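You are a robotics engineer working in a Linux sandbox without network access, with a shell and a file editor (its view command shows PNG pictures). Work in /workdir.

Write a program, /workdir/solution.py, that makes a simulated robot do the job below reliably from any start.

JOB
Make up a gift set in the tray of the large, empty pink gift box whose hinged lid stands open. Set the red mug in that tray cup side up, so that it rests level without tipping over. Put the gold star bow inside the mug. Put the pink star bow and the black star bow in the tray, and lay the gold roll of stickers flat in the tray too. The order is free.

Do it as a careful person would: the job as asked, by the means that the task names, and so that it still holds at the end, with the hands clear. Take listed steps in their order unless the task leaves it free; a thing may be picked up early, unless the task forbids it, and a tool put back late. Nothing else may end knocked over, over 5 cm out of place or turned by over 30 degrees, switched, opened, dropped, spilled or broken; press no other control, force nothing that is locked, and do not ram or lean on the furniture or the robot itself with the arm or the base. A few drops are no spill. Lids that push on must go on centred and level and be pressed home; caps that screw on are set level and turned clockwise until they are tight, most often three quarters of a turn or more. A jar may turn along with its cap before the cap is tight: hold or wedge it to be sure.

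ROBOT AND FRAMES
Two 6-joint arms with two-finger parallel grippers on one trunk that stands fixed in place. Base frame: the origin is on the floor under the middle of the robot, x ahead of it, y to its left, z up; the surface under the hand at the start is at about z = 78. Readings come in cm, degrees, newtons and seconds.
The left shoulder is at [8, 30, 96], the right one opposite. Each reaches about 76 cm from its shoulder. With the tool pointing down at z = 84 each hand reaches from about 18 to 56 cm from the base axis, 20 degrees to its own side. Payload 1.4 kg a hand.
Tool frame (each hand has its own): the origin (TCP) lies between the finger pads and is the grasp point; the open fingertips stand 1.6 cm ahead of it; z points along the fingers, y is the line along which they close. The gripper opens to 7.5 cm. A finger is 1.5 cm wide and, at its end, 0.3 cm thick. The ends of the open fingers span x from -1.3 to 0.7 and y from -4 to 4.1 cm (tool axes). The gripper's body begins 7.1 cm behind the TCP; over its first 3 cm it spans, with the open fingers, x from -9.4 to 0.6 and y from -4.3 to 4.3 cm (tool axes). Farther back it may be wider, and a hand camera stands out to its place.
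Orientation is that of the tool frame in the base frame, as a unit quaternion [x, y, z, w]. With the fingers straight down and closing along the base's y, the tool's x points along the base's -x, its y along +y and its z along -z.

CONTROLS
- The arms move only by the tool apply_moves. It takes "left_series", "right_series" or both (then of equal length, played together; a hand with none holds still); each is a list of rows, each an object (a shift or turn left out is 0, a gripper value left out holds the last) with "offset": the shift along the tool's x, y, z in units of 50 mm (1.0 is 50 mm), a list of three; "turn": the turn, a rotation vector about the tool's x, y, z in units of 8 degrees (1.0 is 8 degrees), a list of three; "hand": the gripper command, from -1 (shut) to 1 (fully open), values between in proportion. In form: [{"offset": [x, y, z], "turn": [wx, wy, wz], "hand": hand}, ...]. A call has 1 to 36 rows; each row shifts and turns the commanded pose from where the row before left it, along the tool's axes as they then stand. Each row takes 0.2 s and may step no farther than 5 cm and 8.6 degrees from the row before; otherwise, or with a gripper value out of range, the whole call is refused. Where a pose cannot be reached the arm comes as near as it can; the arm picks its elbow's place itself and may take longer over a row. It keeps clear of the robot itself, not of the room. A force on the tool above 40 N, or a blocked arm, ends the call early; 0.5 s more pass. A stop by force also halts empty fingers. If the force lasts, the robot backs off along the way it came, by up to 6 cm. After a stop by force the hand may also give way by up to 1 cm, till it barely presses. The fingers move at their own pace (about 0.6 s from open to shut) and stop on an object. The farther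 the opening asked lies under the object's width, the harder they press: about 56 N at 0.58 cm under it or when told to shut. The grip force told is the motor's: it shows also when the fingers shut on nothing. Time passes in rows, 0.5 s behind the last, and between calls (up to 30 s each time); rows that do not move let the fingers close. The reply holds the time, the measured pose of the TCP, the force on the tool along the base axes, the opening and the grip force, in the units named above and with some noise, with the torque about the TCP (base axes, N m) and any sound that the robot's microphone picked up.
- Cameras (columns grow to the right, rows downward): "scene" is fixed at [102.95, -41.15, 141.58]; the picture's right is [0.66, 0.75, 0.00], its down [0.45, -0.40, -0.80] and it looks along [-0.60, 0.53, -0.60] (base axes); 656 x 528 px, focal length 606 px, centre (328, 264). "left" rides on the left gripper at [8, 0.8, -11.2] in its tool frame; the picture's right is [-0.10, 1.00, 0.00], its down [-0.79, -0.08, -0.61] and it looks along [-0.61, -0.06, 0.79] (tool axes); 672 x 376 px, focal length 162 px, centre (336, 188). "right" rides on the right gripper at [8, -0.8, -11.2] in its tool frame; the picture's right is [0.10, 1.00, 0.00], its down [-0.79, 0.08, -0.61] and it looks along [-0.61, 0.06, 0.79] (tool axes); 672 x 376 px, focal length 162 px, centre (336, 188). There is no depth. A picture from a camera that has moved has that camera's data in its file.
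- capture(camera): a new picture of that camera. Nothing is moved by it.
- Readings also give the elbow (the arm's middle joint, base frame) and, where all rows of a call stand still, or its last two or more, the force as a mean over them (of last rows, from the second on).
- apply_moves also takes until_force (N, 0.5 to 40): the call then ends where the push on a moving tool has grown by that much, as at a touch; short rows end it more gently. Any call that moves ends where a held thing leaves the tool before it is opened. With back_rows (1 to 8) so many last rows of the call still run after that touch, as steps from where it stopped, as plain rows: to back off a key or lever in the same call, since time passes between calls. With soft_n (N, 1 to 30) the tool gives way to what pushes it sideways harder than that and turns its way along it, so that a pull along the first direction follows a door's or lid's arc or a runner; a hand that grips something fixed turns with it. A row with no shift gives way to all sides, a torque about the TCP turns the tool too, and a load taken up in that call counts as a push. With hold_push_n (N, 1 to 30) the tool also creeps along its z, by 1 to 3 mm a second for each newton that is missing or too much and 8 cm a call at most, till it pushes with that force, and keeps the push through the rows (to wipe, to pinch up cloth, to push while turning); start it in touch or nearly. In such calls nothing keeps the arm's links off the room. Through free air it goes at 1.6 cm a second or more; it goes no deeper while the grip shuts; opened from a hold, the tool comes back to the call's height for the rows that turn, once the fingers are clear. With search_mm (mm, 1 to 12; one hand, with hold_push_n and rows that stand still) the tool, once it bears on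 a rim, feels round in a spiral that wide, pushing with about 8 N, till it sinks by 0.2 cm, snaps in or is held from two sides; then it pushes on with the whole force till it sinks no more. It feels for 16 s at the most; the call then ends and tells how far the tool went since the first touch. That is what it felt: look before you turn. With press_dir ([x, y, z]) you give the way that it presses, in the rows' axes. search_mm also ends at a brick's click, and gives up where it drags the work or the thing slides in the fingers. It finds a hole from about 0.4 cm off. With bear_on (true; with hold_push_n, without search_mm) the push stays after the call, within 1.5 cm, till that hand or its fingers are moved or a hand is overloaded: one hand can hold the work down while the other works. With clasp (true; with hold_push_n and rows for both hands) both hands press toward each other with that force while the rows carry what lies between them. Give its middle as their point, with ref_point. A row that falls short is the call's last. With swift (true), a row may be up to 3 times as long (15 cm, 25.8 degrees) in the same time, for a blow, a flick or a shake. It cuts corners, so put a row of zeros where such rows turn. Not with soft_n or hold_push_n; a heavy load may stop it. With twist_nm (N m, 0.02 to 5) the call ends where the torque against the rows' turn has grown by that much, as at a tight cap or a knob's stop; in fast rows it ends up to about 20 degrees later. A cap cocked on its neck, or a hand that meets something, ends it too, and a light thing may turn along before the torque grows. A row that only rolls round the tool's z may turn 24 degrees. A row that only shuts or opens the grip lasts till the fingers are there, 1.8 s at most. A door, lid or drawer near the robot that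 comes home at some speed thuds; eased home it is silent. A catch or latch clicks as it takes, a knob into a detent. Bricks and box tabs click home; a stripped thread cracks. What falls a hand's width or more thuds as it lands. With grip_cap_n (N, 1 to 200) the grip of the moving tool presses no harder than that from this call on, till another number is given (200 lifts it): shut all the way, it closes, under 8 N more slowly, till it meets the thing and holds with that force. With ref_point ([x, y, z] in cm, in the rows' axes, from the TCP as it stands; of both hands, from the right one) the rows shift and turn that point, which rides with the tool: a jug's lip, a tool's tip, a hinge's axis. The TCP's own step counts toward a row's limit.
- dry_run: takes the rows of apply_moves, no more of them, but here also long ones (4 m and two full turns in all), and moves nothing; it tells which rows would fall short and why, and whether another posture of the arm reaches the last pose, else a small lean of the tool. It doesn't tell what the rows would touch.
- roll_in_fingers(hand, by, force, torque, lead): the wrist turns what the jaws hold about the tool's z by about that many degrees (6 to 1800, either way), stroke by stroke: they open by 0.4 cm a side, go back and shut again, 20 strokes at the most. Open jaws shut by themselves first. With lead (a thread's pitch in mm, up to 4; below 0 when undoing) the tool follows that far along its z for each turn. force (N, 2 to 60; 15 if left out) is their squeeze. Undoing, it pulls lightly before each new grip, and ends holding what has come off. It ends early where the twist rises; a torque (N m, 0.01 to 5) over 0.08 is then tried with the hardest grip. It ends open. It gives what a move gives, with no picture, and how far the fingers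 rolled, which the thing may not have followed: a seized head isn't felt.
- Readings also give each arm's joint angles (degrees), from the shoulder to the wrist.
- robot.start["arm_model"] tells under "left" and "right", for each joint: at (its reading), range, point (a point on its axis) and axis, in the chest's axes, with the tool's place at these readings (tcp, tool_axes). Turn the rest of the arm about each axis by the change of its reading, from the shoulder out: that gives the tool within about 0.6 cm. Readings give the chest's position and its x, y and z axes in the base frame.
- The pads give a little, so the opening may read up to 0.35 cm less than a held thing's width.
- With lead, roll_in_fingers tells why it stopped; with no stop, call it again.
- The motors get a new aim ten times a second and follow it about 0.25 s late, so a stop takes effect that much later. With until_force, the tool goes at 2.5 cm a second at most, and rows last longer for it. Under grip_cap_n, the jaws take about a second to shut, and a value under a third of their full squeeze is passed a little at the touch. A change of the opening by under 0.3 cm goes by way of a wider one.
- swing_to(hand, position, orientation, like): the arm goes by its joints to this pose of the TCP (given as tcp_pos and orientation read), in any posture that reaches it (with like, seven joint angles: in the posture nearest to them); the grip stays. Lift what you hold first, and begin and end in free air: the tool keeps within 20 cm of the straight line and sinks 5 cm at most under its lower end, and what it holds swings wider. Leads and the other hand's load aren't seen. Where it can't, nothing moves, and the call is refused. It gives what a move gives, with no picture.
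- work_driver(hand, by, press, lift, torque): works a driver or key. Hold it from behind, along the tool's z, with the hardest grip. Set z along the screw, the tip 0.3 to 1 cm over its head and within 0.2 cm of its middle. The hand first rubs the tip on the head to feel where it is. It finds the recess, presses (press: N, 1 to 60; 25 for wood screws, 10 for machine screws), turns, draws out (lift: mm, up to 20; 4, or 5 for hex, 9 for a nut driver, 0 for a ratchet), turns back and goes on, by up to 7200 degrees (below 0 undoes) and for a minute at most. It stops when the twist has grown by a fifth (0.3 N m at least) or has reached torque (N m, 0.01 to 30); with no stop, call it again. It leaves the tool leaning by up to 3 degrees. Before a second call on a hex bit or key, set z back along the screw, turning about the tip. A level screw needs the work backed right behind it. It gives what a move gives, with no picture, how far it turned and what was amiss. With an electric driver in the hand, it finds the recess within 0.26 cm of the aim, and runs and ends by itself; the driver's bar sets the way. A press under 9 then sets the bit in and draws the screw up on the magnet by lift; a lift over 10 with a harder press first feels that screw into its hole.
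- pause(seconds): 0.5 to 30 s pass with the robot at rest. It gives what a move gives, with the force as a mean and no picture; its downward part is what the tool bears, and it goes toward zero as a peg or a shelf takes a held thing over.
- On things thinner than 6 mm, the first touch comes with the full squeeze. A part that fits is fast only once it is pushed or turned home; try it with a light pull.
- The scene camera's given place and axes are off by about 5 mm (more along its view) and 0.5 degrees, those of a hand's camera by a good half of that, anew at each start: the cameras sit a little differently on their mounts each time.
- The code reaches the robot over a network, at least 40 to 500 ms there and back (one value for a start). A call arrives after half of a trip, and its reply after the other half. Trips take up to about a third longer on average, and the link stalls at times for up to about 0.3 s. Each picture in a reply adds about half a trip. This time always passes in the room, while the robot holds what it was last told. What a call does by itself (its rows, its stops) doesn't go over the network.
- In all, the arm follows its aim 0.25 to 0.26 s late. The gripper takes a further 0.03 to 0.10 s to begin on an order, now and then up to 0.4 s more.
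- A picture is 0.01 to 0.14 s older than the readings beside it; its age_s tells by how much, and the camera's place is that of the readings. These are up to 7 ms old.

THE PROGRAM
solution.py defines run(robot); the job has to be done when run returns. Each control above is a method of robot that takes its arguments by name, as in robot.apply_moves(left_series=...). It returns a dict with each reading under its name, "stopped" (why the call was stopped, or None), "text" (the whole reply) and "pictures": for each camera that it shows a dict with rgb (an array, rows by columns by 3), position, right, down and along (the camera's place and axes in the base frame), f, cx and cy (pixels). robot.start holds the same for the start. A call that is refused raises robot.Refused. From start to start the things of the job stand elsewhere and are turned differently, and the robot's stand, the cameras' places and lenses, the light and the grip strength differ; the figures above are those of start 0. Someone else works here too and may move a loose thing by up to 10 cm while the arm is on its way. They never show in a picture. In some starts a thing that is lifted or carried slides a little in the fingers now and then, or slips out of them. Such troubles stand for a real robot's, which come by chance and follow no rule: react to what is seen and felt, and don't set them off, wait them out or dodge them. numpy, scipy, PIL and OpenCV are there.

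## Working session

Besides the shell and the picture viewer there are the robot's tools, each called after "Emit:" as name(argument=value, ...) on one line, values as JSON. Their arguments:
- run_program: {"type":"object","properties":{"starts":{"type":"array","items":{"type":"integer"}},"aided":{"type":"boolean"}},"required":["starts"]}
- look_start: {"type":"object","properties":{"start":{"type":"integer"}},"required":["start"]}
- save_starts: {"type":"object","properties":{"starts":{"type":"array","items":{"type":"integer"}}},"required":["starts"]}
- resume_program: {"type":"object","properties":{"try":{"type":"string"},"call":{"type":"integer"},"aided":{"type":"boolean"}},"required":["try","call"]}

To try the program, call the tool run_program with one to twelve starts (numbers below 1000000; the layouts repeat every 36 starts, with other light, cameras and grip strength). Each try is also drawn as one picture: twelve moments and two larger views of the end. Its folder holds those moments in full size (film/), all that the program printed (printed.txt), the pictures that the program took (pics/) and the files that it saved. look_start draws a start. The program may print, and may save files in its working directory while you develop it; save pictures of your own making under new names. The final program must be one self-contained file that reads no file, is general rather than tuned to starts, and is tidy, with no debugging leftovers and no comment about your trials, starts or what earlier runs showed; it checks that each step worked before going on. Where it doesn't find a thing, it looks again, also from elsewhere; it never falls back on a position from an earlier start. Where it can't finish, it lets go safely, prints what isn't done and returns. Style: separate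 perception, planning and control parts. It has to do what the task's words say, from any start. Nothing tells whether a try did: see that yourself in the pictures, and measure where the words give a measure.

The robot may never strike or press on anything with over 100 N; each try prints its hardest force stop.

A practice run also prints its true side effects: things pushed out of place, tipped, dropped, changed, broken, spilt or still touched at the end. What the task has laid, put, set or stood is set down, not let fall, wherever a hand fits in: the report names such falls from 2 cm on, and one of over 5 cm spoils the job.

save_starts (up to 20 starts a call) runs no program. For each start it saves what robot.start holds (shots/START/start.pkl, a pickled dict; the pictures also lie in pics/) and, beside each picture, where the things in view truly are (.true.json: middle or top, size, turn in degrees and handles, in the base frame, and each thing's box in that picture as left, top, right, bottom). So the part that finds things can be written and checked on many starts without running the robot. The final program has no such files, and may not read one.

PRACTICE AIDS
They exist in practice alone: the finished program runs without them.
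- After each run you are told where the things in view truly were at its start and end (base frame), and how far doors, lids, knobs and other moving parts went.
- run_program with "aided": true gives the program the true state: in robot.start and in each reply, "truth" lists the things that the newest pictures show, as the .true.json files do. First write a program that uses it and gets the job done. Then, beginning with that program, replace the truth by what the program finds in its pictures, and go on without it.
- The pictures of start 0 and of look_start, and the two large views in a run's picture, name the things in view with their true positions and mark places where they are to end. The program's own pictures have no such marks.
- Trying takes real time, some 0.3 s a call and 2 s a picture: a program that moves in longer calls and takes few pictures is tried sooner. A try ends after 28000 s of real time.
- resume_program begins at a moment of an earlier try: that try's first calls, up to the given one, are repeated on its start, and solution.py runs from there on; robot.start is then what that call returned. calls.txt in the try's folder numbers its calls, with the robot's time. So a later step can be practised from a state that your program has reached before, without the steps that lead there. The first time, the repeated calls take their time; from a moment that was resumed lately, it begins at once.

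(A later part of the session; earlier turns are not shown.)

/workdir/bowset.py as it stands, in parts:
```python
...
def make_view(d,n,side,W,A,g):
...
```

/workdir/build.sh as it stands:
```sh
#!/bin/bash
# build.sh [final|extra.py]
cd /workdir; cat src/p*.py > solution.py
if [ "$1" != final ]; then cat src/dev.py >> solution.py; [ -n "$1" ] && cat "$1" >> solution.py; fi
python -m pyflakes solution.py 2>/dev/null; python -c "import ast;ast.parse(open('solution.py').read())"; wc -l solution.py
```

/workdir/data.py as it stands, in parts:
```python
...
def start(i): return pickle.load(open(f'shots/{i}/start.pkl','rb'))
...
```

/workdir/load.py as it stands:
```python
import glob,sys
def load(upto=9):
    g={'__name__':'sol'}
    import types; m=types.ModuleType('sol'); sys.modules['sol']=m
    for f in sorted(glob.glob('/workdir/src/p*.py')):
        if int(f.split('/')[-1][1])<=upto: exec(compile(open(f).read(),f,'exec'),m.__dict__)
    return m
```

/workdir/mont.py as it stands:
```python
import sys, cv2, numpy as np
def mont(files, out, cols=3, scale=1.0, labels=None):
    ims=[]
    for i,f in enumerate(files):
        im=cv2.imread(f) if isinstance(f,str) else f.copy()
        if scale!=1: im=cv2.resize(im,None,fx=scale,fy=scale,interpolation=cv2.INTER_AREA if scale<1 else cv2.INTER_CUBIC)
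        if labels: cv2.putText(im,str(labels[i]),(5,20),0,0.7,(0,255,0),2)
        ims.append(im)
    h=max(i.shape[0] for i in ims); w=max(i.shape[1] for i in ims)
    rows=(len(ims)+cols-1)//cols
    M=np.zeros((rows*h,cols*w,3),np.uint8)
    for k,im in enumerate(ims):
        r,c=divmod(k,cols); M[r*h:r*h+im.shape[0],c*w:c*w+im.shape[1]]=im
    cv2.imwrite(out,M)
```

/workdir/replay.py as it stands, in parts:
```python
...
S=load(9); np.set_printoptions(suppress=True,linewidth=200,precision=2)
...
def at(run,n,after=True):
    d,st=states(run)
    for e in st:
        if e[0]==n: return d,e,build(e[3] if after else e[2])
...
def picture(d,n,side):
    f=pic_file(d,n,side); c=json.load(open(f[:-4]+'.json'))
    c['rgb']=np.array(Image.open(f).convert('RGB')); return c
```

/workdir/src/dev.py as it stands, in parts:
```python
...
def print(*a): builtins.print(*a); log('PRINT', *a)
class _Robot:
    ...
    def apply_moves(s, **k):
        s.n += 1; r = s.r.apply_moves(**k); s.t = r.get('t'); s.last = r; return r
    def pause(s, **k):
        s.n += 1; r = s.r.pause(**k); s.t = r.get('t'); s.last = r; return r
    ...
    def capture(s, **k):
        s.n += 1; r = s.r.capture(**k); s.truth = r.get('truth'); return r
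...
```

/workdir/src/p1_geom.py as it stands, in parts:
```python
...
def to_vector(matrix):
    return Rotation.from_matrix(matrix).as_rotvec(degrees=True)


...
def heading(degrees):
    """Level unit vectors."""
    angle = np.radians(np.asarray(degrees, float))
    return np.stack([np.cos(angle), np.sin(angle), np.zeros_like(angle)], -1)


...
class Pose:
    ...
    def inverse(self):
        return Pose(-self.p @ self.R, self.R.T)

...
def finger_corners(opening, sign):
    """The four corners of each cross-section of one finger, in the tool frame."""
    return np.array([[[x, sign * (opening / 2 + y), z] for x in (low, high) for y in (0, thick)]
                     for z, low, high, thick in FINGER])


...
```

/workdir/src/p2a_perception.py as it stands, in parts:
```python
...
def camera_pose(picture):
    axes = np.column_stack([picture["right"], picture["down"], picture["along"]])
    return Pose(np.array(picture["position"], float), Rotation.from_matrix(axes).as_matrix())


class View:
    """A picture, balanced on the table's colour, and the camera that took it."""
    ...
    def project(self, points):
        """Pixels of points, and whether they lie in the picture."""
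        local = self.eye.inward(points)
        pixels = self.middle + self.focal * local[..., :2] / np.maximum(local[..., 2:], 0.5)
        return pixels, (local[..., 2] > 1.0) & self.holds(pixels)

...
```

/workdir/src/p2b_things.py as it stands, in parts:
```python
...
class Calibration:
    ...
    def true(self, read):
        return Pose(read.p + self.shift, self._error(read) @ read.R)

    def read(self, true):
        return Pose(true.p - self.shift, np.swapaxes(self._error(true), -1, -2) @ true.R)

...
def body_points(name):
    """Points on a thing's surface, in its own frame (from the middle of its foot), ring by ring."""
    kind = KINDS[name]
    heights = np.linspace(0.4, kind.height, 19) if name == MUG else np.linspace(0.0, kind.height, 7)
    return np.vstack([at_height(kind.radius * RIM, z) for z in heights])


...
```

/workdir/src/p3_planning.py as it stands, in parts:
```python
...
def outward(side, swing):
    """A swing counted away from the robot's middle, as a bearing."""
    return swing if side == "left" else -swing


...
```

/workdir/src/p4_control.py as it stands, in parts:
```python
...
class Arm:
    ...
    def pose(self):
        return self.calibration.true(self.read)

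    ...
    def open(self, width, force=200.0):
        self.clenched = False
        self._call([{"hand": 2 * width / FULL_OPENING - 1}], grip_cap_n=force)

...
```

View /workdir/v/a.png

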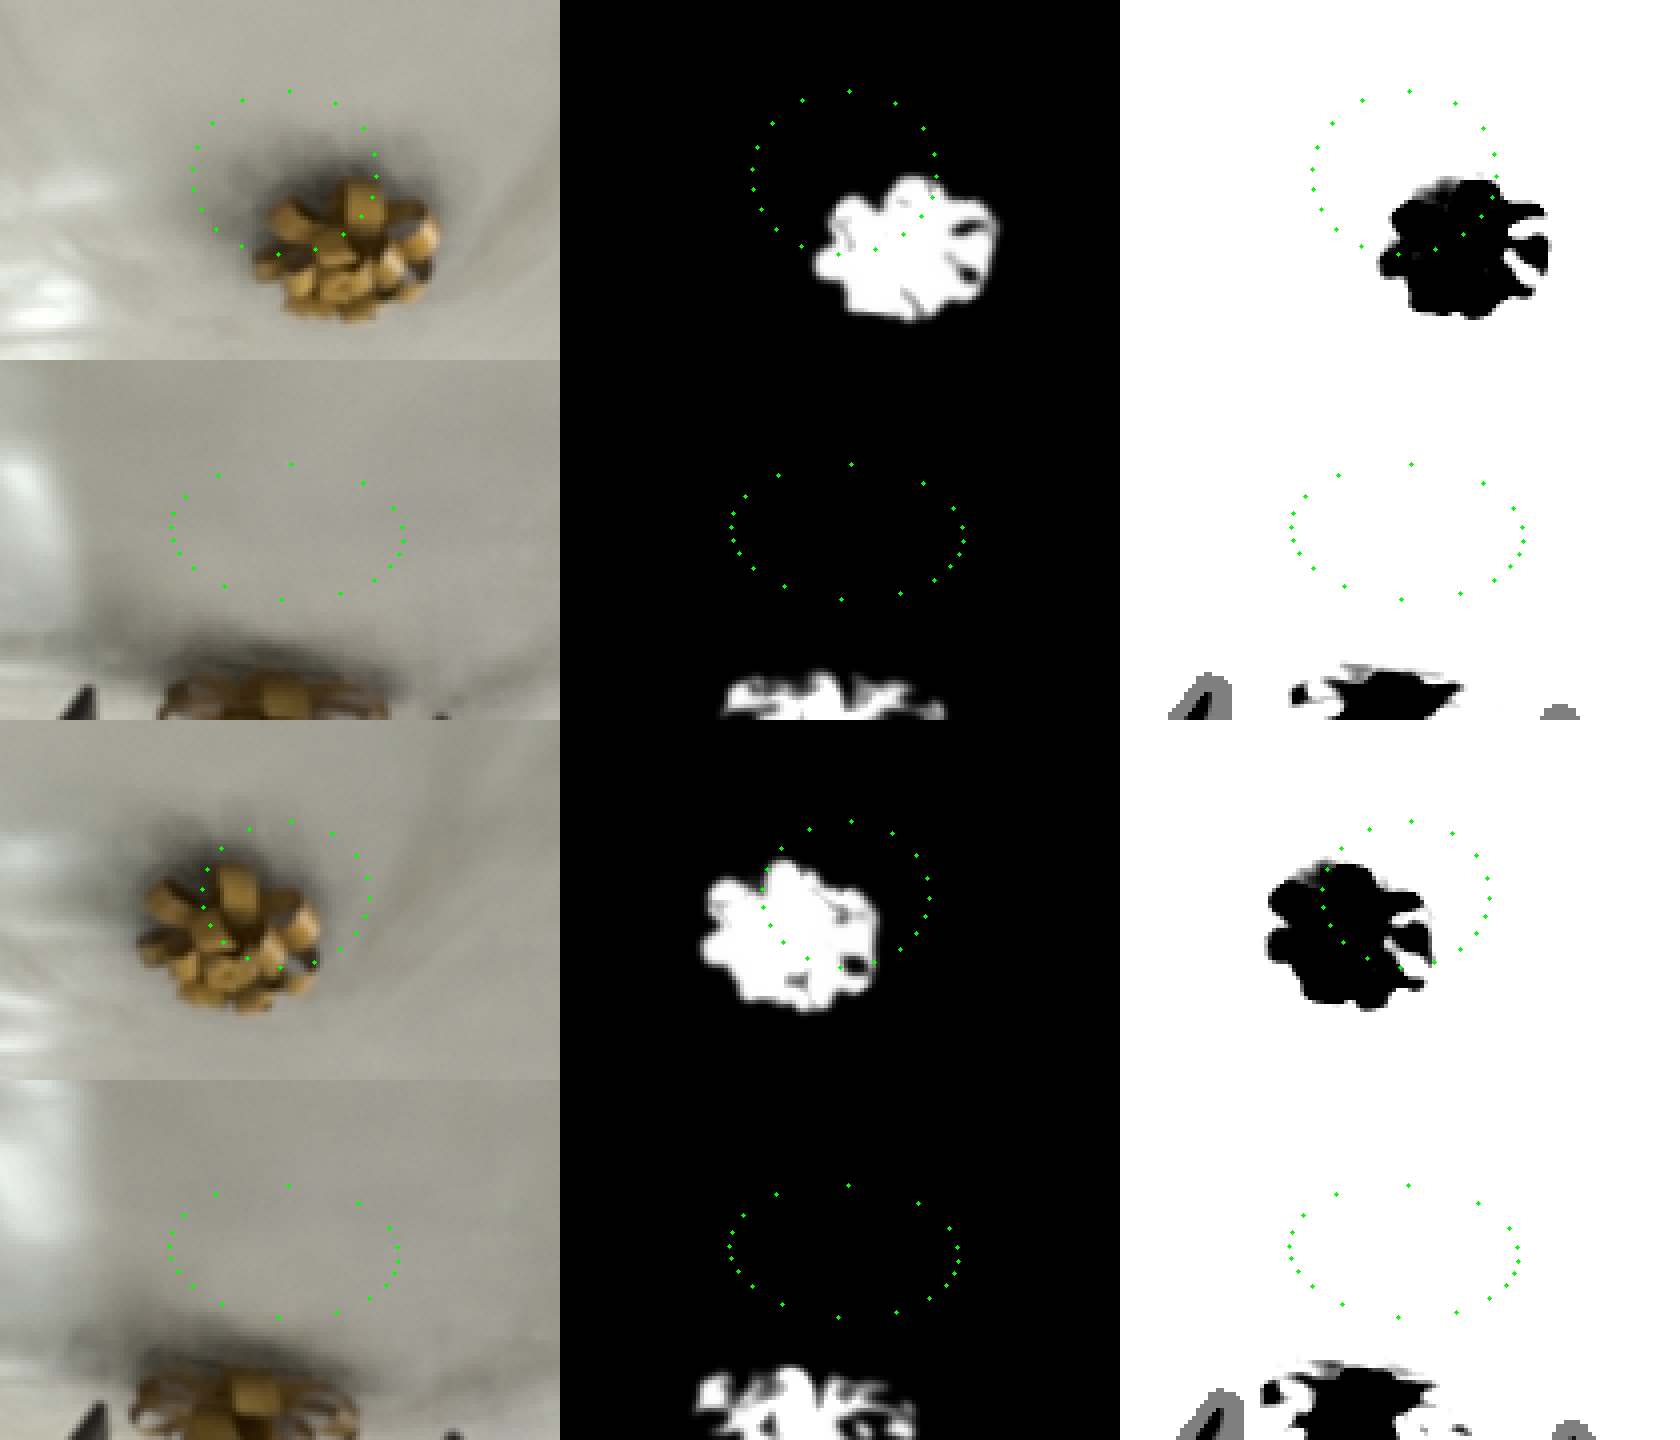

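```bash
cd /workdir && grep -E "^LOOK \[[0-9]+\] right" runs/040_start472*/log.txt | cut -c1-75 | head -30; cat > t_472b.py <<'E'
from bowset import *
import cv2
run='040_start472'
ims=[]
for n in (11,14):
    d,e,(W,A,g)=at(run,n,False); side=e[1]
    v=make_view(d,n,side,W,A,g)
    pic=picture(d,n,side); print({k:pic[k] for k in pic if k!='rgb'})
    print(A[side].read.p, A[side].pose.p, A[side].calibration.mount.p, S.to_vector(A[side].calibration.mount.R.T@A[side].told_mount.R))
    k=2
    im=cv2.resize(pic['rgb'],None,fx=k,fy=k,interpolation=cv2.INTER_CUBIC)
    def dots(P,c):
        px,ok=v.project(P)
        for p in px[ok]: cv2.circle(im,tuple(np.rint((p+.5)*k-.5).astype(int).tolist()),1,c,-1)
    dots(v.eye.p+1000*S.heading(np.arange(0,360,0.5)),(255,0,0))
    dots(np.array([64.6,3.1,78.])+S.body_points(S.GOLD_BOW)[:72],(0,255,0))
    dots(np.array([66.7,-21.7,78.])+S.body_points(S.MUG),(0,255,0))
    ims.append(im)
Image.fromarray(np.vstack(ims)).save('v/a.png')
E
python3 t_472b.py
```

```text
LOOK [0] right True twist [3.8 0.8 3.5] shift [ 0.62 -0.04  0.01] | red mu[
LOOK [11] right False twist [3.8 0.8 3.5] shift [ 0.62 -0.04  0.01] | red m
LOOK [14] right False twist [3.8 0.8 3.5] shift [ 0.62 -0.04  0.01] | red m
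LOOK [30] right False twist [3.8 0.8 3.5] shift [ 0.62 -0.04  0.01] | red m
LOOK [34] right False twist [3.8 0.8 3.5] shift [ 0.62 -0.04  0.01] | red m
LOOK [37] right False twist [3.8 0.8 3.5] shift [ 0.62 -0.04  0.01] | red m
LOOK [43] right True twist [4.5 1.2 3.3] shift [ 0.87  1.19 -0.51] | red mu
LOOK [46] right True twist [4.3 1.3 3.1] shift [ 0.89  1.25 -0.5 ] | red mu
LOOK [58] right True twist [4.5 1.4 3.3] shift [ 0.86  1.49 -0.42] grip [-0
LOOK [67] right True twist [4.6 1.4 3.2] shift [ 0.81  1.4  -0.49] | red mu
LOOK [72] right True twist [4.1 0.4 3.3] shift [ 0.55 -0.19 -1.04] | red mu
LOOK [75] right False twist [4.1 0.4 3.3] shift [ 0.55 -0.19 -1.04] | red m
LOOK [88] right True twist [4.6 1.2 3.3] shift [ 0.48  0.75 -0.71] grip [0.
LOOK [98] right True twist [4.6 1.1 3.2] shift [ 0.48  0.72 -0.84] | red mu
LOOK [103] right True twist [4.4 0.2 3.5] shift [ 0.86 -1.11 -0.75] | red m
LOOK [106] right False twist [4.4 0.2 3.5] shift [ 0.86 -1.11 -0.75] | red 
LOOK [120] right True twist [4.5 1.1 3.3] shift [ 0.63  1.05 -0.68] grip [0
LOOK [130] right True twist [4.7 1.3 3.2] shift [ 0.6   1.07 -0.8 ] | red m
LOOK [135] right False twist [4.7 1.3 3.2] shift [ 0.6   1.07 -0.8 ] | red 
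LOOK [138] right False twist [4.7 1.3 3.2] shift [ 0.6   1.07 -0.8 ] | red 
LOOK [152] right True twist [5.2 0.5 3.1] shift [ 0.16  0.51 -0.66] grip [5
LOOK [155] right True twist [5.1 0.4 3.1] shift [ 1.    1.44 -1.42] grip [5
LOOK [170] right True twist [5.1 0.7 2.9] shift [ 1.15  1.4  -1.42] | gold 
LOOK [184] right True twist [4.9 0.8 3. ] shift [ 0.81  1.19 -0.86] | gold 
LOOK [209] right True twist [4.4 0.1 2.7] shift [ 1.07 -0.23 -0.34] | gold 
LOOK [212] right False twist [4.4 0.1 2.7] shift [ 1.07 -0.23 -0.34] | gold
LOOK [215] right True twist [4.4 1.1 3.4] shift [ 0.76  0.48 -0.42] | gold 
LOOK [218] right True twist [4.1 0.6 3.4] shift [ 0.43 -0.72 -0.44] | gold 
LOOK [221] right False twist [4.1 0.6 3.4] shift [ 0.43 -0.72 -0.44] | gold
LOOK [224] right True twist [4.4 1.  3.4] shift [ 0.57  0.94 -0.5 ] | gold 
{'position': [49.75, -5.74, 93.22], 'right': [-0.4891, 0.8715, -0.036], 'down': [0.0242, 0.0549, 0.9982], 'along': [0.8719, 0.4873, -0.0479], 'f': 162.1, 'cx': 336.0, 'cy': 188.0, 'age_s': 0.048}
[61.65  0.9  92.07] [62.27  0.86 92.08] [  8.15  -1.29 -10.79] [-0.34  0.43  0.1 ]
{'position': [52.75, -1.78, 85.79], 'right': [-0.4963, 0.8674, -0.0381], 'down': [0.0032, 0.0457, 0.9989], 'along': [0.8682, 0.4957, -0.0254], 'f': 162.1, 'cx': 336.0, 'cy': 188.0, 'age_s': 0.037}
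[64.56  4.99 84.55] [65.18  4.95 84.56] [  8.15  -1.29 -10.79] [-0.34  0.43  0.1 ]
```

View /workdir/v/a.png

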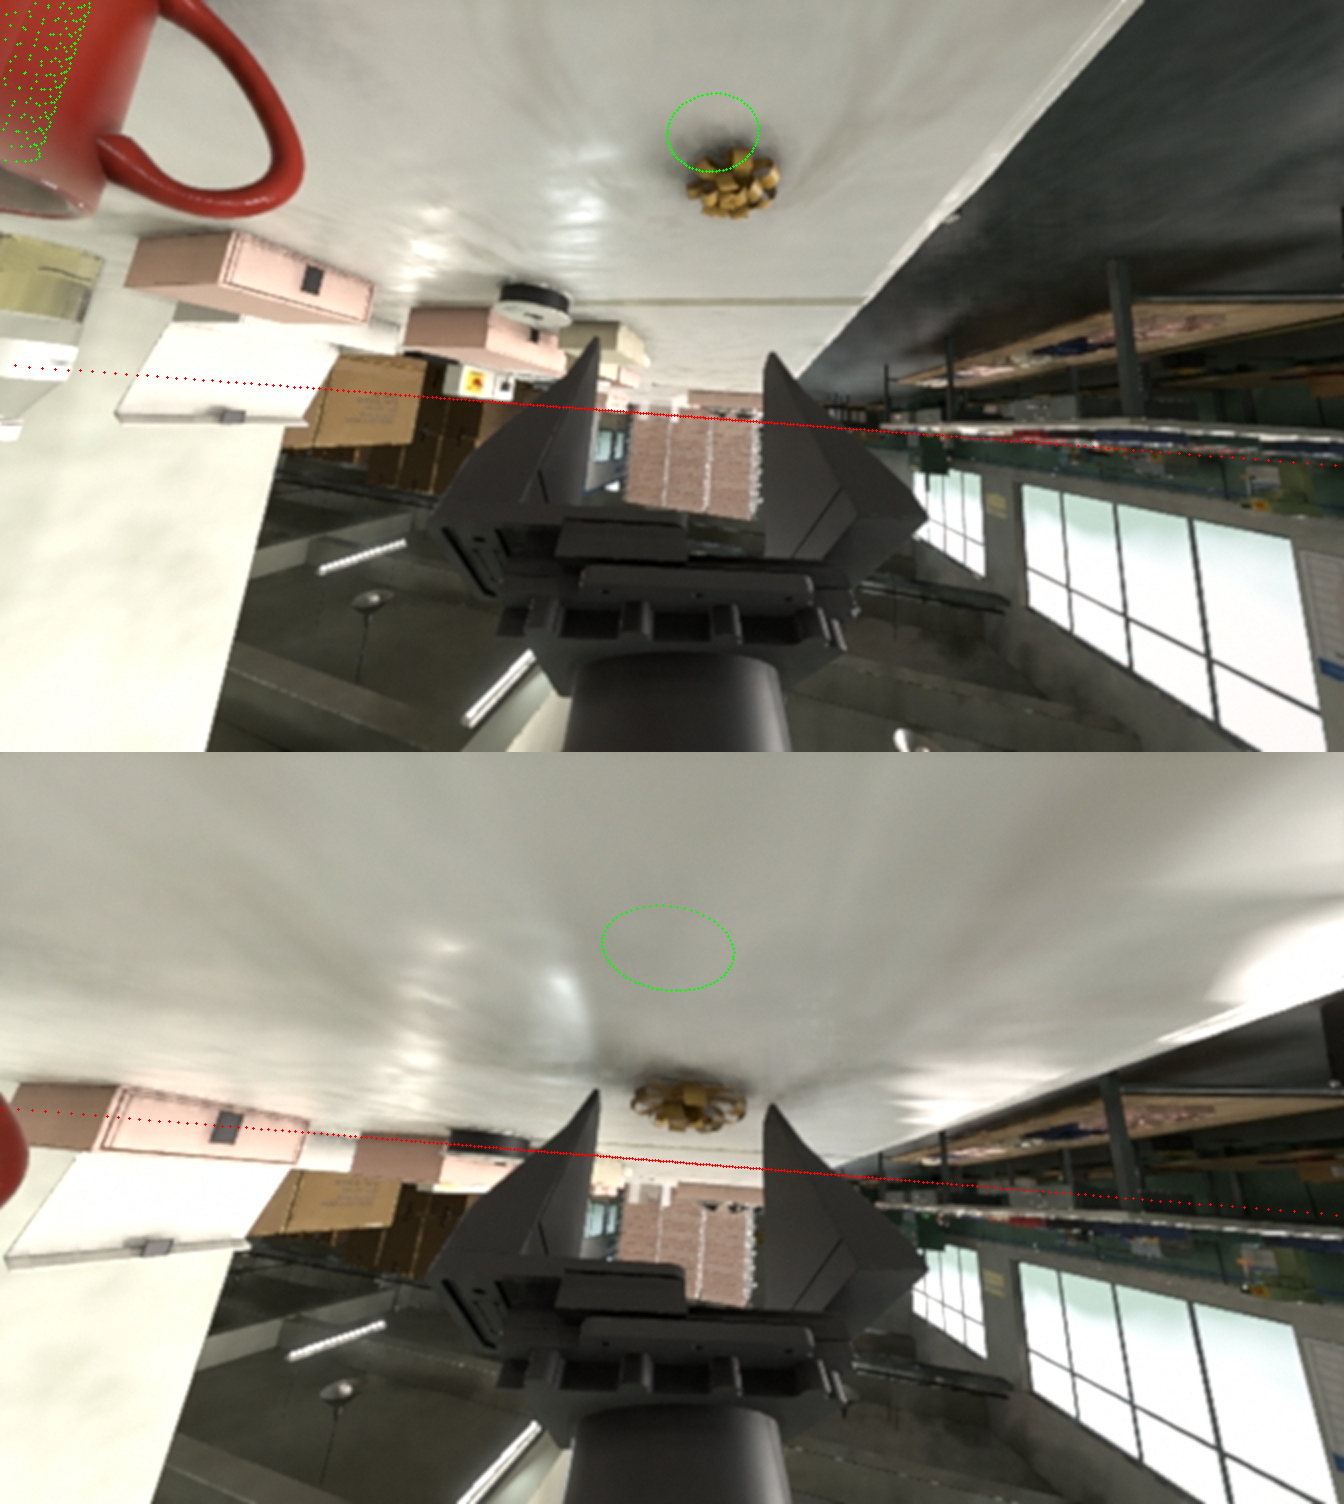

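```bash
cd /workdir && ls runs/040_start472* runs/040_start472*/film; head -20 runs/040_start472*/calls.txt | cut -c1-400; cat src/p4_control.py
```

```text
runs/040_start472:
calls.txt
film
film.png
log.txt
pics
printed.txt
solution.py
states.pkl

runs/040_start472/film:
00_0s.png
01_37s.png
02_68s.png
03_112s.png
04_157s.png
05_217s.png
06_265s.png
07_334s.png
08_439s.png
09_514s.png
10_550s.png
11_633s.png
1 6.3 s apply_moves
2 7.1 s swing_to
3 9.8 s apply_moves
4 10.6 s swing_to
5 10.8 s capture
6 15.5 s apply_moves
7 16.3 s swing_to
8 17.1 s apply_moves
9 22.5 s apply_moves
10 23.3 s swing_to
11 23.4 s capture
12 24.9 s apply_moves
13 26.3 s apply_moves
14 26.4 s capture
15 28.5 s apply_moves
16 28.6 s capture
17 36.5 s apply_moves
18 37.3 s swing_to
19 37.4 s capture
20 40.7 s apply_moves


# ======================================================================================
# Control
# ======================================================================================

ROW_SHIFT, ROW_TURN, ROWS_PER_CALL = 5.0, 8.0, 36   # the units and the limit of apply_moves
FREE_PACE, LADEN_PACE, FINE_PACE = 4.0, 2.5, 1.2    # cm a row
TURN_PACE, BEND_PACE = 6.5, 5.0                     # degrees a row, of the tool and of the elbow
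LEAST_LEVER = 7.0                                   # damps corrections that the joints have little lever for
MUG_SAG = 0.00062                                   # radians that a joint gives for each cm of the mug's lever


class Setback(Exception):
    """A step did not go as planned."""


class Arm:
    """Moves one hand to true poses, as far as its calibration knows them."""

    def __init__(self, robot, side):
        self.robot, self.side = robot, side
        self._take(robot.start)
        self.aim = self.command = self.read   # the command is the aim, raised against the sag of a load
        self.adrift = False                   # whether the robot's own commanded pose may differ from ours
        self.clenched = self.bears_mug = False
        self.told_mount = self.read.inverse() @ camera_pose(robot.start["pictures"][side])
        self.calibration = Calibration(side, self.told_mount)
        self.mount_fitted = False
        self.bearing_looks = 0

    @property
    def pose(self):
        return self.calibration.true(self.read)

    def holds(self, name):
        low, high = HANDLING[name].widths
        return self.clenched and low < self.opening < high

    def view(self, picture=None):
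        """What the hand's camera sees, with the gripper masked."""
        view = View(picture or self.robot.capture(camera=self.side)["pictures"][self.side])
        self.read = view.eye @ self.told_mount.inverse()
        if not self.mount_fitted and self.opening > FULL_OPENING - 0.2:
            mount = fit_mount(view, self.read, self.opening)
            if mount is not None:
                self.calibration.mount, self.mount_fitted = mount, True
        view.eye = self.pose @ self.calibration.mount
        view.block_gripper(self.pose, self.opening, 2 if self.mount_fitted else 6)
        return view

    def follow(self, path, pace):
        """Runs along a dense path through free air."""
        if self.adrift:
            self._anchor()
        path = self.calibration.read(path)
        corners = [self.aim]
        for k in range(len(path.p)):
            if k == len(path.p) - 1 or self._steps(corners[-1], path[k + 1], pace) > 1:
                corners.append(path[k])
        self._run(corners[1:], pace)
        self._anchor()

    def go(self, target, pace=LADEN_PACE, slack=0.0):
        """Goes straight to a pose, unless it is within `slack` of it as seen from above."""
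        if apart(target.p, self.pose.p) >= slack:
            self._run([self.calibration.read(target)], pace)

    def settle(self, target, tolerance=0.15):
        """Takes out what friction and sag leave between the hand and a pose close by."""
        for _ in range(4):
            error = target.p - self.pose.p
            if length(error * (1.0, 1.0, 0.3)) < tolerance:
                return
            self._nudge(error * (1.0, 1.0, 0.7))

    def lower(self, target):
        """Goes down to a pose in short steps, stopping where it meets something; tells the height left."""
        friction = 0.7 + 0.02 * apart(target.p, SWING_AXIS[self.side]) + 0.5 * self.bears_mug
        for _ in range(20):
            error = target.p - self.pose.p
            if error[2] > -0.12 or self.read.p[2] - self.aim.p[2] > friction:
                break
            self._nudge(at_height(0.7 * error * (np.abs(error) > 0.08), 0.0), min(-error[2], 1.0))
        return self.pose.p[2] - target.p[2]

    def rest_mug(self):
        """Stops bearing the mug's weight, so that the ground takes it."""
        self.bears_mug = False
        self._run([Pose(at_height(self.aim.p, self.read.p[2] - 0.6), self.aim.R)], FINE_PACE / 2)

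    def open(self, width, force=200.0):
        self.clenched = False
        self._call([{"hand": 2 * width / FULL_OPENING - 1}], grip_cap_n=force)

    def shut(self, force):
        self.clenched = True
        self._call([{"hand": -1.0}], grip_cap_n=force)
        for _ in range(3):
            before = self.opening
            self._call([{}])
            if abs(self.opening - before) < 0.08:
                return

    def _nudge(self, shift, drop=0.0):
        """Shifts the aim by the three big joints alone, which does not stir up the wrist's friction, and lowers it."""
        joints = inverse_kinematics(self.side, self.aim)[0]
        axes = np.array([UP, *[heading(joints[0] + 90.0)] * 2])
        sweeps = np.cross(axes, self.aim.p - [SWING_AXIS[self.side], *arm_points(self.side, joints)[:2]])
        turns = np.linalg.solve(sweeps @ sweeps.T + LEAST_LEVER ** 2 * np.eye(3), sweeps @ shift)
        tipping = from_vector(np.degrees(turns @ axes))
        self._run([Pose(self.aim.p + turns @ sweeps - drop * UP, tipping @ self.aim.R)], FINE_PACE)

    def _steps(self, first, last, pace):
        bend = inverse_kinematics(self.side, last)[0][2] - inverse_kinematics(self.side, first)[0][2]
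        return max(length(last.p - first.p) / pace, length(to_vector(first.R.T @ last.R)) / TURN_PACE,
                   abs(bend) / BEND_PACE)

    def _command_for(self, aim):
        """The pose to ask for: raised against the mug's weight, and within reach."""
        if self.bears_mug:
            levers = aim.p - arm_points(self.side, inverse_kinematics(self.side, aim)[0])[:3]
            lifts = MUG_SAG * np.cross(levers, UP)
            aim = Pose(aim.p + np.cross(lifts, levers).sum(0), from_vector(np.degrees(lifts.sum(0))) @ aim.R)
        return within_reach(self.side, aim)

    def _anchor(self):
        """Makes the robot's commanded pose and ours the same again."""
        orientation = Rotation.from_matrix(self.command.R).as_quat().tolist()
        try:
            self._take(self.robot.swing_to(hand=self.side, position=self.command.p.tolist(),
                                           orientation=orientation, like=self.joints))
            self.adrift = False
        except self.robot.Refused:
            self.adrift = True

    def _run(self, aims, pace):
        rows, last = [], self.command
        for corner in map(self._command_for, aims):
            count = max(int(np.ceil(self._steps(last, corner, pace) - 0.05)), 1)
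            shift, spin = (corner.p - last.p) / count, to_vector(last.R.T @ corner.R) / count
            for _ in range(count):
                rows.append({"offset": (shift @ last.R / ROW_SHIFT).tolist(), "turn": (spin / ROW_TURN).tolist()})
                last = Pose(last.p + shift, last.R @ from_vector(spin))
        self.aim, self.command = aims[-1], last
        for first in range(0, len(rows), ROWS_PER_CALL):
            if not self._call(rows[first:first + ROWS_PER_CALL]):
                break

    def _call(self, rows, **options):
        """Sends rows; tells whether all were within reach."""
        try:
            reply = self.robot.apply_moves(**{f"{self.side}_series": rows}, **options)
            self._take(reply)
            trouble, short = reply["stopped"], any("out of reach" in key for key in reply)
        except self.robot.Refused as refusal:
            trouble, short = str(refusal), True
        if trouble or short:
            self.bears_mug &= self.holds(MUG)
            self.aim, self.command, self.adrift = self.read, self._command_for(self.read), True
        if trouble:
            raise Setback(f"the {self.side} arm was stopped: {trouble}")
        return not short

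    def _take(self, reply):
        side = self.side
        self.read = Pose(np.array(reply[f"{side}_tcp_pos"], float),
                         Rotation.from_quat(reply[f"{side}_orientation"]).as_matrix())
        self.joints = list(reply[f"{side}_joint angles"])
        self.opening = reply[f"{side}_grip_width"]
```

```bash
cd /workdir && cat > solution.py <<'E'
import numpy as np
from scipy.spatial.transform import Rotation
def show(r):
    print({k:r[k] for k in r if k.startswith('right') or k=='t'})
def run(robot):
    print(robot.start['text'])
    for k in range(4):
        a=robot.capture(camera='right'); b=robot.capture(camera='scene')
        r=robot.pause(seconds=0.5); show(r)
        R=Rotation.from_quat(r['right_orientation']).as_matrix()
        if k==0: continue
        r=robot.apply_moves(right_series=[{'offset':(np.array([0,0,1.5])@R/5).tolist()}]*2); print(r['text'])
E
```

```text
(no output)
```

Emit:
resume_program(try="040_start472", call=13, aided=true)

```text
start 472: the program ran to its end; ended at 36 s after 15 calls; force stops 3, the hardest at 40 N; side effects: none; picture: runs/041_start472/film.png
truly, at the start (base frame, cm): mug middle [67.0, -20.1, 82.7], turned 64.0 degrees; pink large magnetic gift box tray top [51.6, -57.3, 78.2], turned -137.0 degrees; star bow middle [64.1, 3.0, 78.9], turned -150.0 degrees; star bow middle [58.0, -26.6, 78.9], turned -50.0 degrees; star bow middle [37.7, -14.2, 78.9], turned -1.0 degrees; seal sticker roll middle [26.7, -44.5, 79.5], turned 52.0 degrees; black rag middle [34.9, -32.1, 78.2]; cord offcut middle [17.6, -48.7, 78.2]; large magnetic gift box middle [51.6, -57.3, 81.5], turned -137.0 degrees
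truly, at the end (base frame, cm): mug middle [67.0, -20.1, 82.7], turned 64.0 degrees; pink large magnetic gift box tray top [51.6, -57.3, 78.2], turned -137.0 degrees; star bow middle [64.1, 3.0, 78.9], turned -150.0 degrees; star bow middle [58.0, -26.6, 78.9], turned -50.0 degrees; star bow middle [37.7, -14.2, 78.9], turned -1.0 degrees; seal sticker roll middle [26.7, -44.5, 79.5], turned 52.0 degrees; ribbon spool middle [93.3, -2.8, 79.4], turned 151.0 degrees; black rag middle [34.9, -32.1, 78.2]; sliding gift box middle [103.2, 9.9, 80.2], turned 135.0 degrees
truly, parts that move: pink large magnetic gift box lid turns from 0 (shut) to 125 (open) degrees: 125 at the start, 125 to 125 on the way, 125 at the end
-9.89, -3.32], 'right_moment': [-0.02, 0.06, 0.02], 'right_grip_width': 7.49, 'right_grasp_force': 0.0, 'right_joint angles': [31.1, 75.6, 0.0, 28.7, 33.3, 92.3, 4.9], 'right_elbow': [29.66, -15.65, 102.47]}
t: 32.9
left_tcp_pos: [31.12, 54.65, 97.51]
left_orientation: [-0.35, 0.914, 0.071, 0.191]
left_ft_force: [0.1, 0.5, -0.4]
left_moment: [0.01, -0.02, 0.02]
left_grip_width: 7.5
left_grasp_force: 0.1
left_joint angles: [-44.8, 5.4, 0.0, 100.6, 50.6, 88.6, -2.6]
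left_elbow: [9.11, 32.96, 122.31]
right_tcp_pos: [62.7, 3.83, 82.05]
right_orientation: [-0.201, 0.907, 0.098, 0.356]
right_ft_force: [3.7, 2.9, -1.0]
right_moment: [0.05, 0.03, -0.04]
right_grip_width: 7.49
right_grasp_force: 0.0
right_joint angles: [31.0, 74.9, 0.0, 29.7, 32.1, 92.1, 5.3]
right_elbow: [29.81, -15.83, 103.02]
right joints allow a turn about the tool's z of: [110.0, -120.0]
chest position: [-0.0, -0.01, 95.99]
chest axes: [[1.0, 0.0, -0.0001], [0.0, 1.0, 0.0], [0.0001, 0.0, 1.0]]
stops so far: 2, the hardest at 40 N
stopped in row 2 (right hand): the force on the tool passed its limit at 40 N (the readings are from after the stop); the commanded pose is now the measured one
{'t': 34.3, 'right_tcp_pos': [62.52, 3.74, 81.52], 'right_orientation': [-0.201, 0.91, 0.097, 0.351], 'right_ft_force': [13.0, 7.8, 0.0], 'right_mean force': [13.02, 7.57, -1.01], 'right_moment': [0.03, 0.13, -0.02], 'right_grip_width': 7.49, 'right_grasp_force': 0.1, 'right_joint angles': [31.0, 75.7, 0.0, 28.9, 32.9, 92.1, 5.3], 'right_elbow': [29.65, -15.63, 102.46]}
t: 36.0
left_tcp_pos: [31.12, 54.65, 97.51]
left_orientation: [-0.35, 0.914, 0.071, 0.191]
left_ft_force: [-0.1, 0.1, 1.0]
left_moment: [0.03, 0.01, -0.02]
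left_grip_width: 7.5
left_grasp_force: 0.0
left_joint angles: [-44.8, 5.4, 0.0, 100.6, 50.6, 88.6, -2.6]
left_elbow: [9.45, 33.16, 122.26]
right_tcp_pos: [60.55, 2.61, 81.1]
right_orientation: [-0.205, 0.926, 0.085, 0.304]
right_ft_force: [-11.9, -7.0, -5.6]
right_moment: [-0.01, 0.02, -0.01]
right_grip_width: 7.49
right_grasp_force: 0.0
right_joint angles: [30.9, 74.5, 0.0, 29.5, 39.2, 91.7, 5.4]
right_elbow: [29.53, -15.97, 103.15]
right joints allow a turn about the tool's z of: [110.0, -120.0]
chest position: [-0.0, -0.01, 95.99]
chest axes: [[1.0, 0.0, 0.0], [0.0, 1.0, 0.0], [0.0, 0.0, 1.0]]
stops so far: 3, the hardest at 40 N
stopped in row 2 (right hand): the force on the tool passed its limit at 40 N (the readings are from after the stop); the commanded pose is now the measured one
```

```bash
cd /workdir && ./build.sh; head -42 runs/041_start472/printed.txt | cut -c1-600; ls runs/041_start472/pics; python3 - <<'E'
from mont import mont
import glob
f=sorted(glob.glob('runs/041_start472/pics/*.png')); print(f)
E
```

```text
2237 solution.py
t: 26.1
left_tcp_pos: [31.09, 54.66, 97.48]
left_orientation: [-0.351, 0.914, 0.07, 0.19]
left_ft_force: [-2.0, -2.7, -1.3]
left_moment: [0.08, -0.03, 0.02]
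left_grip_width: 7.5
left_grasp_force: 0.1
left_joint angles: [-44.9, 5.4, 0.0, 100.7, 50.6, 88.6, -2.6]
left_elbow: [9.15, 33.12, 122.3]
right_tcp_pos: [64.57, 5.0, 84.8]
right_orientation: [-0.196, 0.882, 0.114, 0.414]
right_ft_force: [-9.2, -5.9, -0.5]
right_moment: [0.1, -0.12, 0.06]
right_grip_width: 7.49
right_grasp_force: 0.2
right_joint angles: [31.2, 72.7, 0.0, 32.0, 24.4, 92.6, 4.9]
right_elbow: [29.09, -15.98, 104.2]
right joints allow a turn about the tool's z of: [110.0, -120.0]
chest position: [-0.0, -0.01, 95.99]
chest axes: [[1.0, 0.0, 0.0001], [0.0, 1.0, 0.0], [-0.0001, 0.0, 1.0]]
{'t': 27.6, 'right_tcp_pos': [64.42, 4.93, 84.55], 'right_orientation': [-0.197, 0.884, 0.111, 0.408], 'right_ft_force': [-12.5, -7.6, 1.1], 'right_mean force': [-13.09, -8.41, 0.39], 'right_moment': [0.05, -0.05, 0.03], 'right_grip_width': 7.49, 'right_grasp_force': 0.0, 'right_joint angles': [31.2, 73.0, 0.0, 31.5, 25.4, 92.5, 4.8], 'right_elbow': [29.16, -15.96, 103.49]}
{'t': 29.0, 'right_tcp_pos': [64.42, 4.93, 84.55], 'right_orientation': [-0.197, 0.884, 0.112, 0.408], 'right_ft_force': [-12.0, -7.0, 0.2], 'right_mean force': [-12.12, -7.78, 0.67], 'right_moment': [0.07, -0.06, 0.03], 'right_grip_width': 7.49, 'right_grasp_force': 0.0, 'right_joint angles': [31.2, 73.1, 0.0, 31.5, 25.4, 92.5, 4.9], 'right_elbow': [29.16, -15.96, 103.49]}
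t: 30.4
left_tcp_pos: [31.11, 54.66, 97.51]
left_orientation: [-0.35, 0.914, 0.071, 0.191]
left_ft_force: [0.7, 0.0, 0.0]
left_moment: [-0.01, 0.01, 0.02]
left_grip_width: 7.5
left_grasp_force: 0.0
left_joint angles: [-44.8, 5.4, 0.0, 100.6, 50.6, 88.6, -2.6]
left_elbow: [9.06, 33.05, 122.22]
right_tcp_pos: [62.96, 4.02, 82.93]
right_orientation: [-0.202, 0.903, 0.099, 0.365]
right_ft_force: [-13.7, -9.6, -1.9]
right_moment: [0.08, 0.1, 0.09]
right_grip_width: 7.48
right_grasp_force: 0.1
right_joint angles: [31.1, 74.6, 0.0, 28.7, 32.3, 92.3, 5.0]
right_elbow: [29.61, -15.94, 102.96]
right joints allow a turn about the tool's z of: [110.0, -120.0]
chest position: [-0.01, -0.01, 95.99]
chest axes: [[1.0, 0.0, 0.0001], [0.0, 1.0, 0.0], [-0.0001, 0.0, 1.0]]
018_right.json
018_right.png
019_scene.json
019_scene.png
021_right.json
021_right.png
022_scene.json
022_scene.png
025_right.json
025_right.png
026_scene.json
026_scene.png
029_right.json
029_right.png
030_scene.json
030_scene.png
['runs/041_start472/pics/018_right.png', 'runs/041_start472/pics/019_scene.png', 'runs/041_start472/pics/021_right.png', 'runs/041_start472/pics/022_scene.png', 'runs/041_start472/pics/025_right.png', 'runs/041_start472/pics/026_scene.png', 'runs/041_start472/pics/029_right.png', 'runs/041_start472/pics/030_scene.png']
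```

```bash
cd /workdir && python3 - <<'E'
from mont import mont
import glob
f=sorted(glob.glob('runs/041_start472/pics/*.png'))
mont([f[0],f[1],f[4],f[5]],'v/a.png',2,1.2)
E
```

```text
(no output)
```

View /workdir/v/a.png

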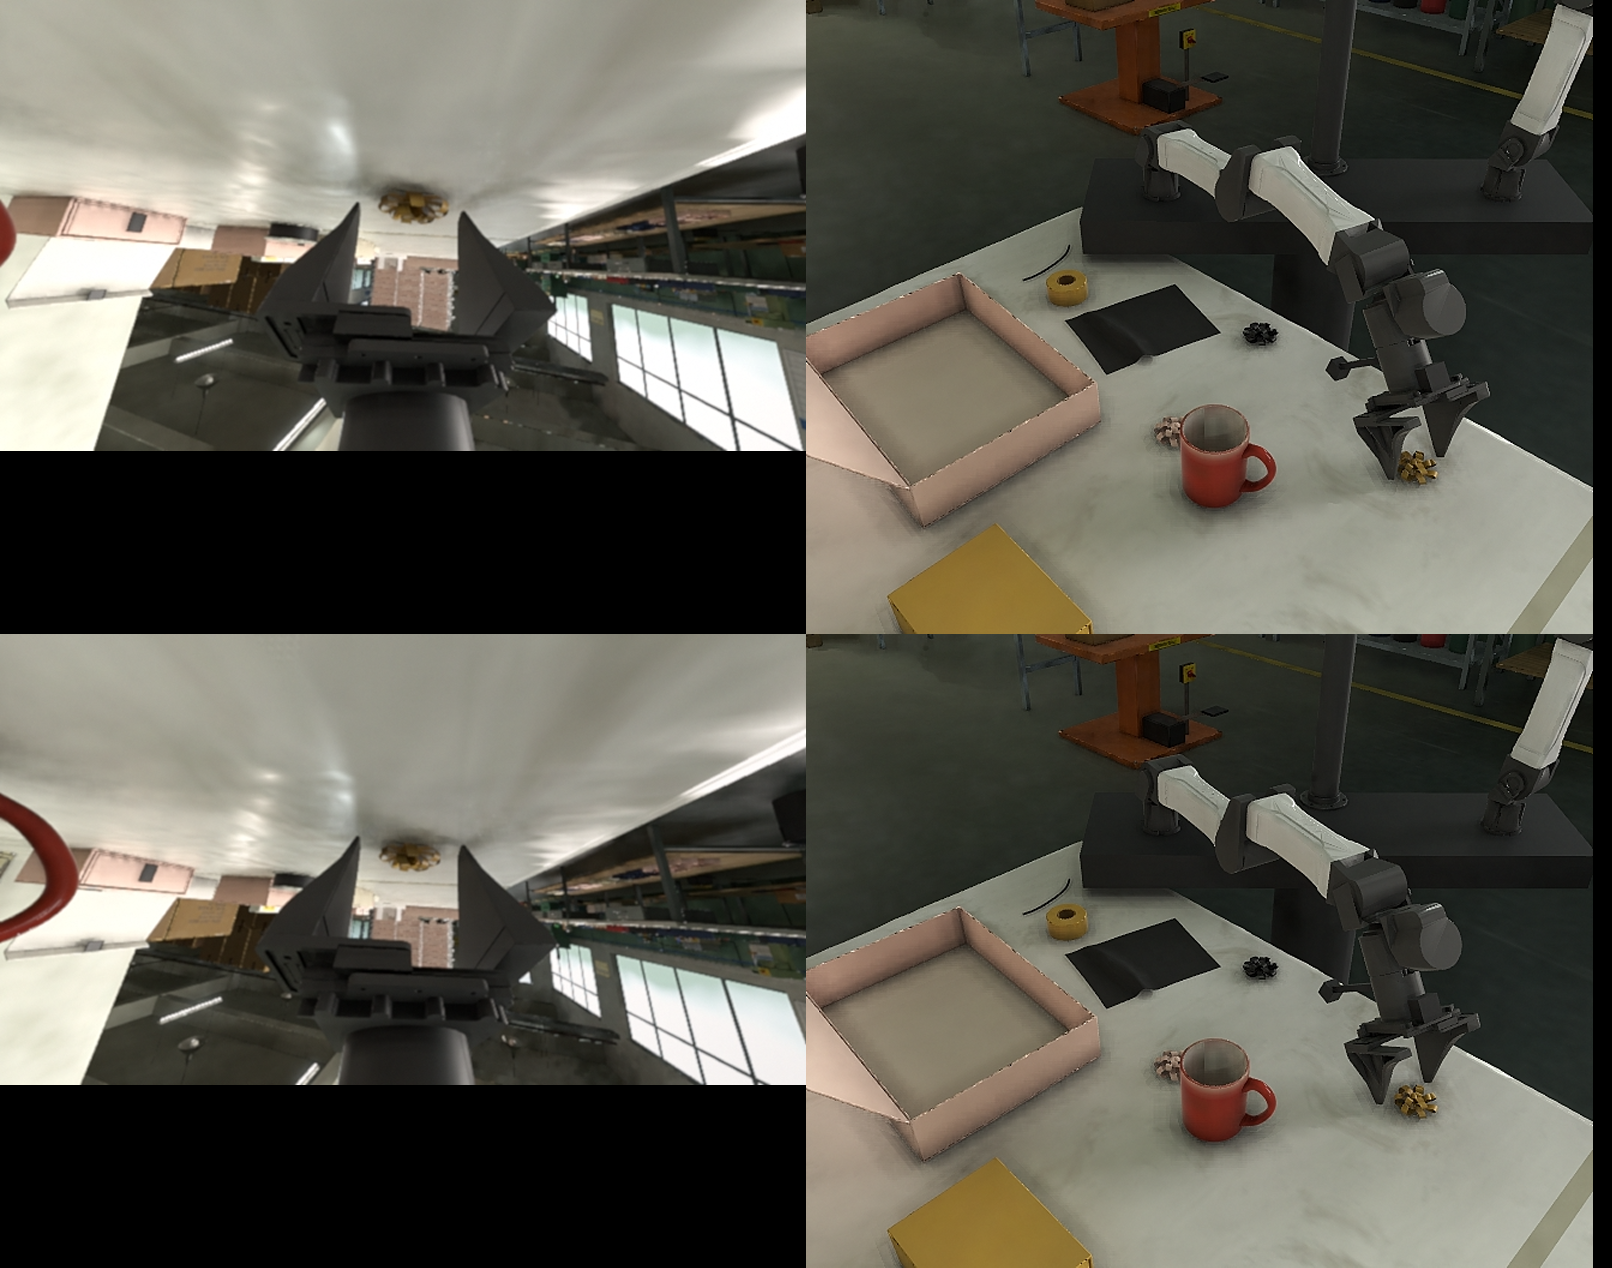

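```bash
cd /workdir && cat > t_472c.py <<'E'
from replay import *
import cv2
from scipy.spatial.transform import Rotation
d='runs/041_start472/pics/'
ims=[]
def pic(f):
    c=json.load(open(d+f+'.json')); c['rgb']=np.array(Image.open(d+f+'.png').convert('RGB')); return c
dd,e,(W,A,g)=at('040_start472',14,False); arm=A['right']
for r,s in (('018_right','019_scene'),('021_right','022_scene'),('025_right','026_scene'),('029_right','030_scene')):
    h=pic(r); read=S.camera_pose(h)@arm.told_mount.inverse()
    p=pic(s); v=S.View(p); k=4
    im=cv2.resize(p['rgb'],None,fx=k,fy=k,interpolation=cv2.INTER_CUBIC)
    print(read.p)
    for tool,c in ((read,(255,0,0)),(arm.calibration.true(read),(0,255,0))):
        for sign in (1,-1):
            P=tool.outward(S.finger_corners(7.5,sign).reshape(-1,3))
            for q in v.project(P)[0]: cv2.circle(im,tuple(np.rint((q+.5)*k-.5).astype(int).tolist()),3,c,-1)
    for q in v.project(np.array([[64.1,3,78.9]]))[0]: cv2.circle(im,tuple(np.rint((q+.5)*k-.5).astype(int).tolist()),5,(0,0,255),-1)
    ims.append(np.uint8(255*(im[250*k:430*k,410*k:600*k]/255.)**0.6))
Image.fromarray(np.vstack([np.hstack(ims[:2]),np.hstack(ims[2:])])).save('v/a.png')
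E
python3 t_472c.py
```

```text
[64.75  5.08 85.09]
[64.54  4.93 84.5 ]
[62.73  3.83 82.03]
[62.63  3.75 81.54]
```

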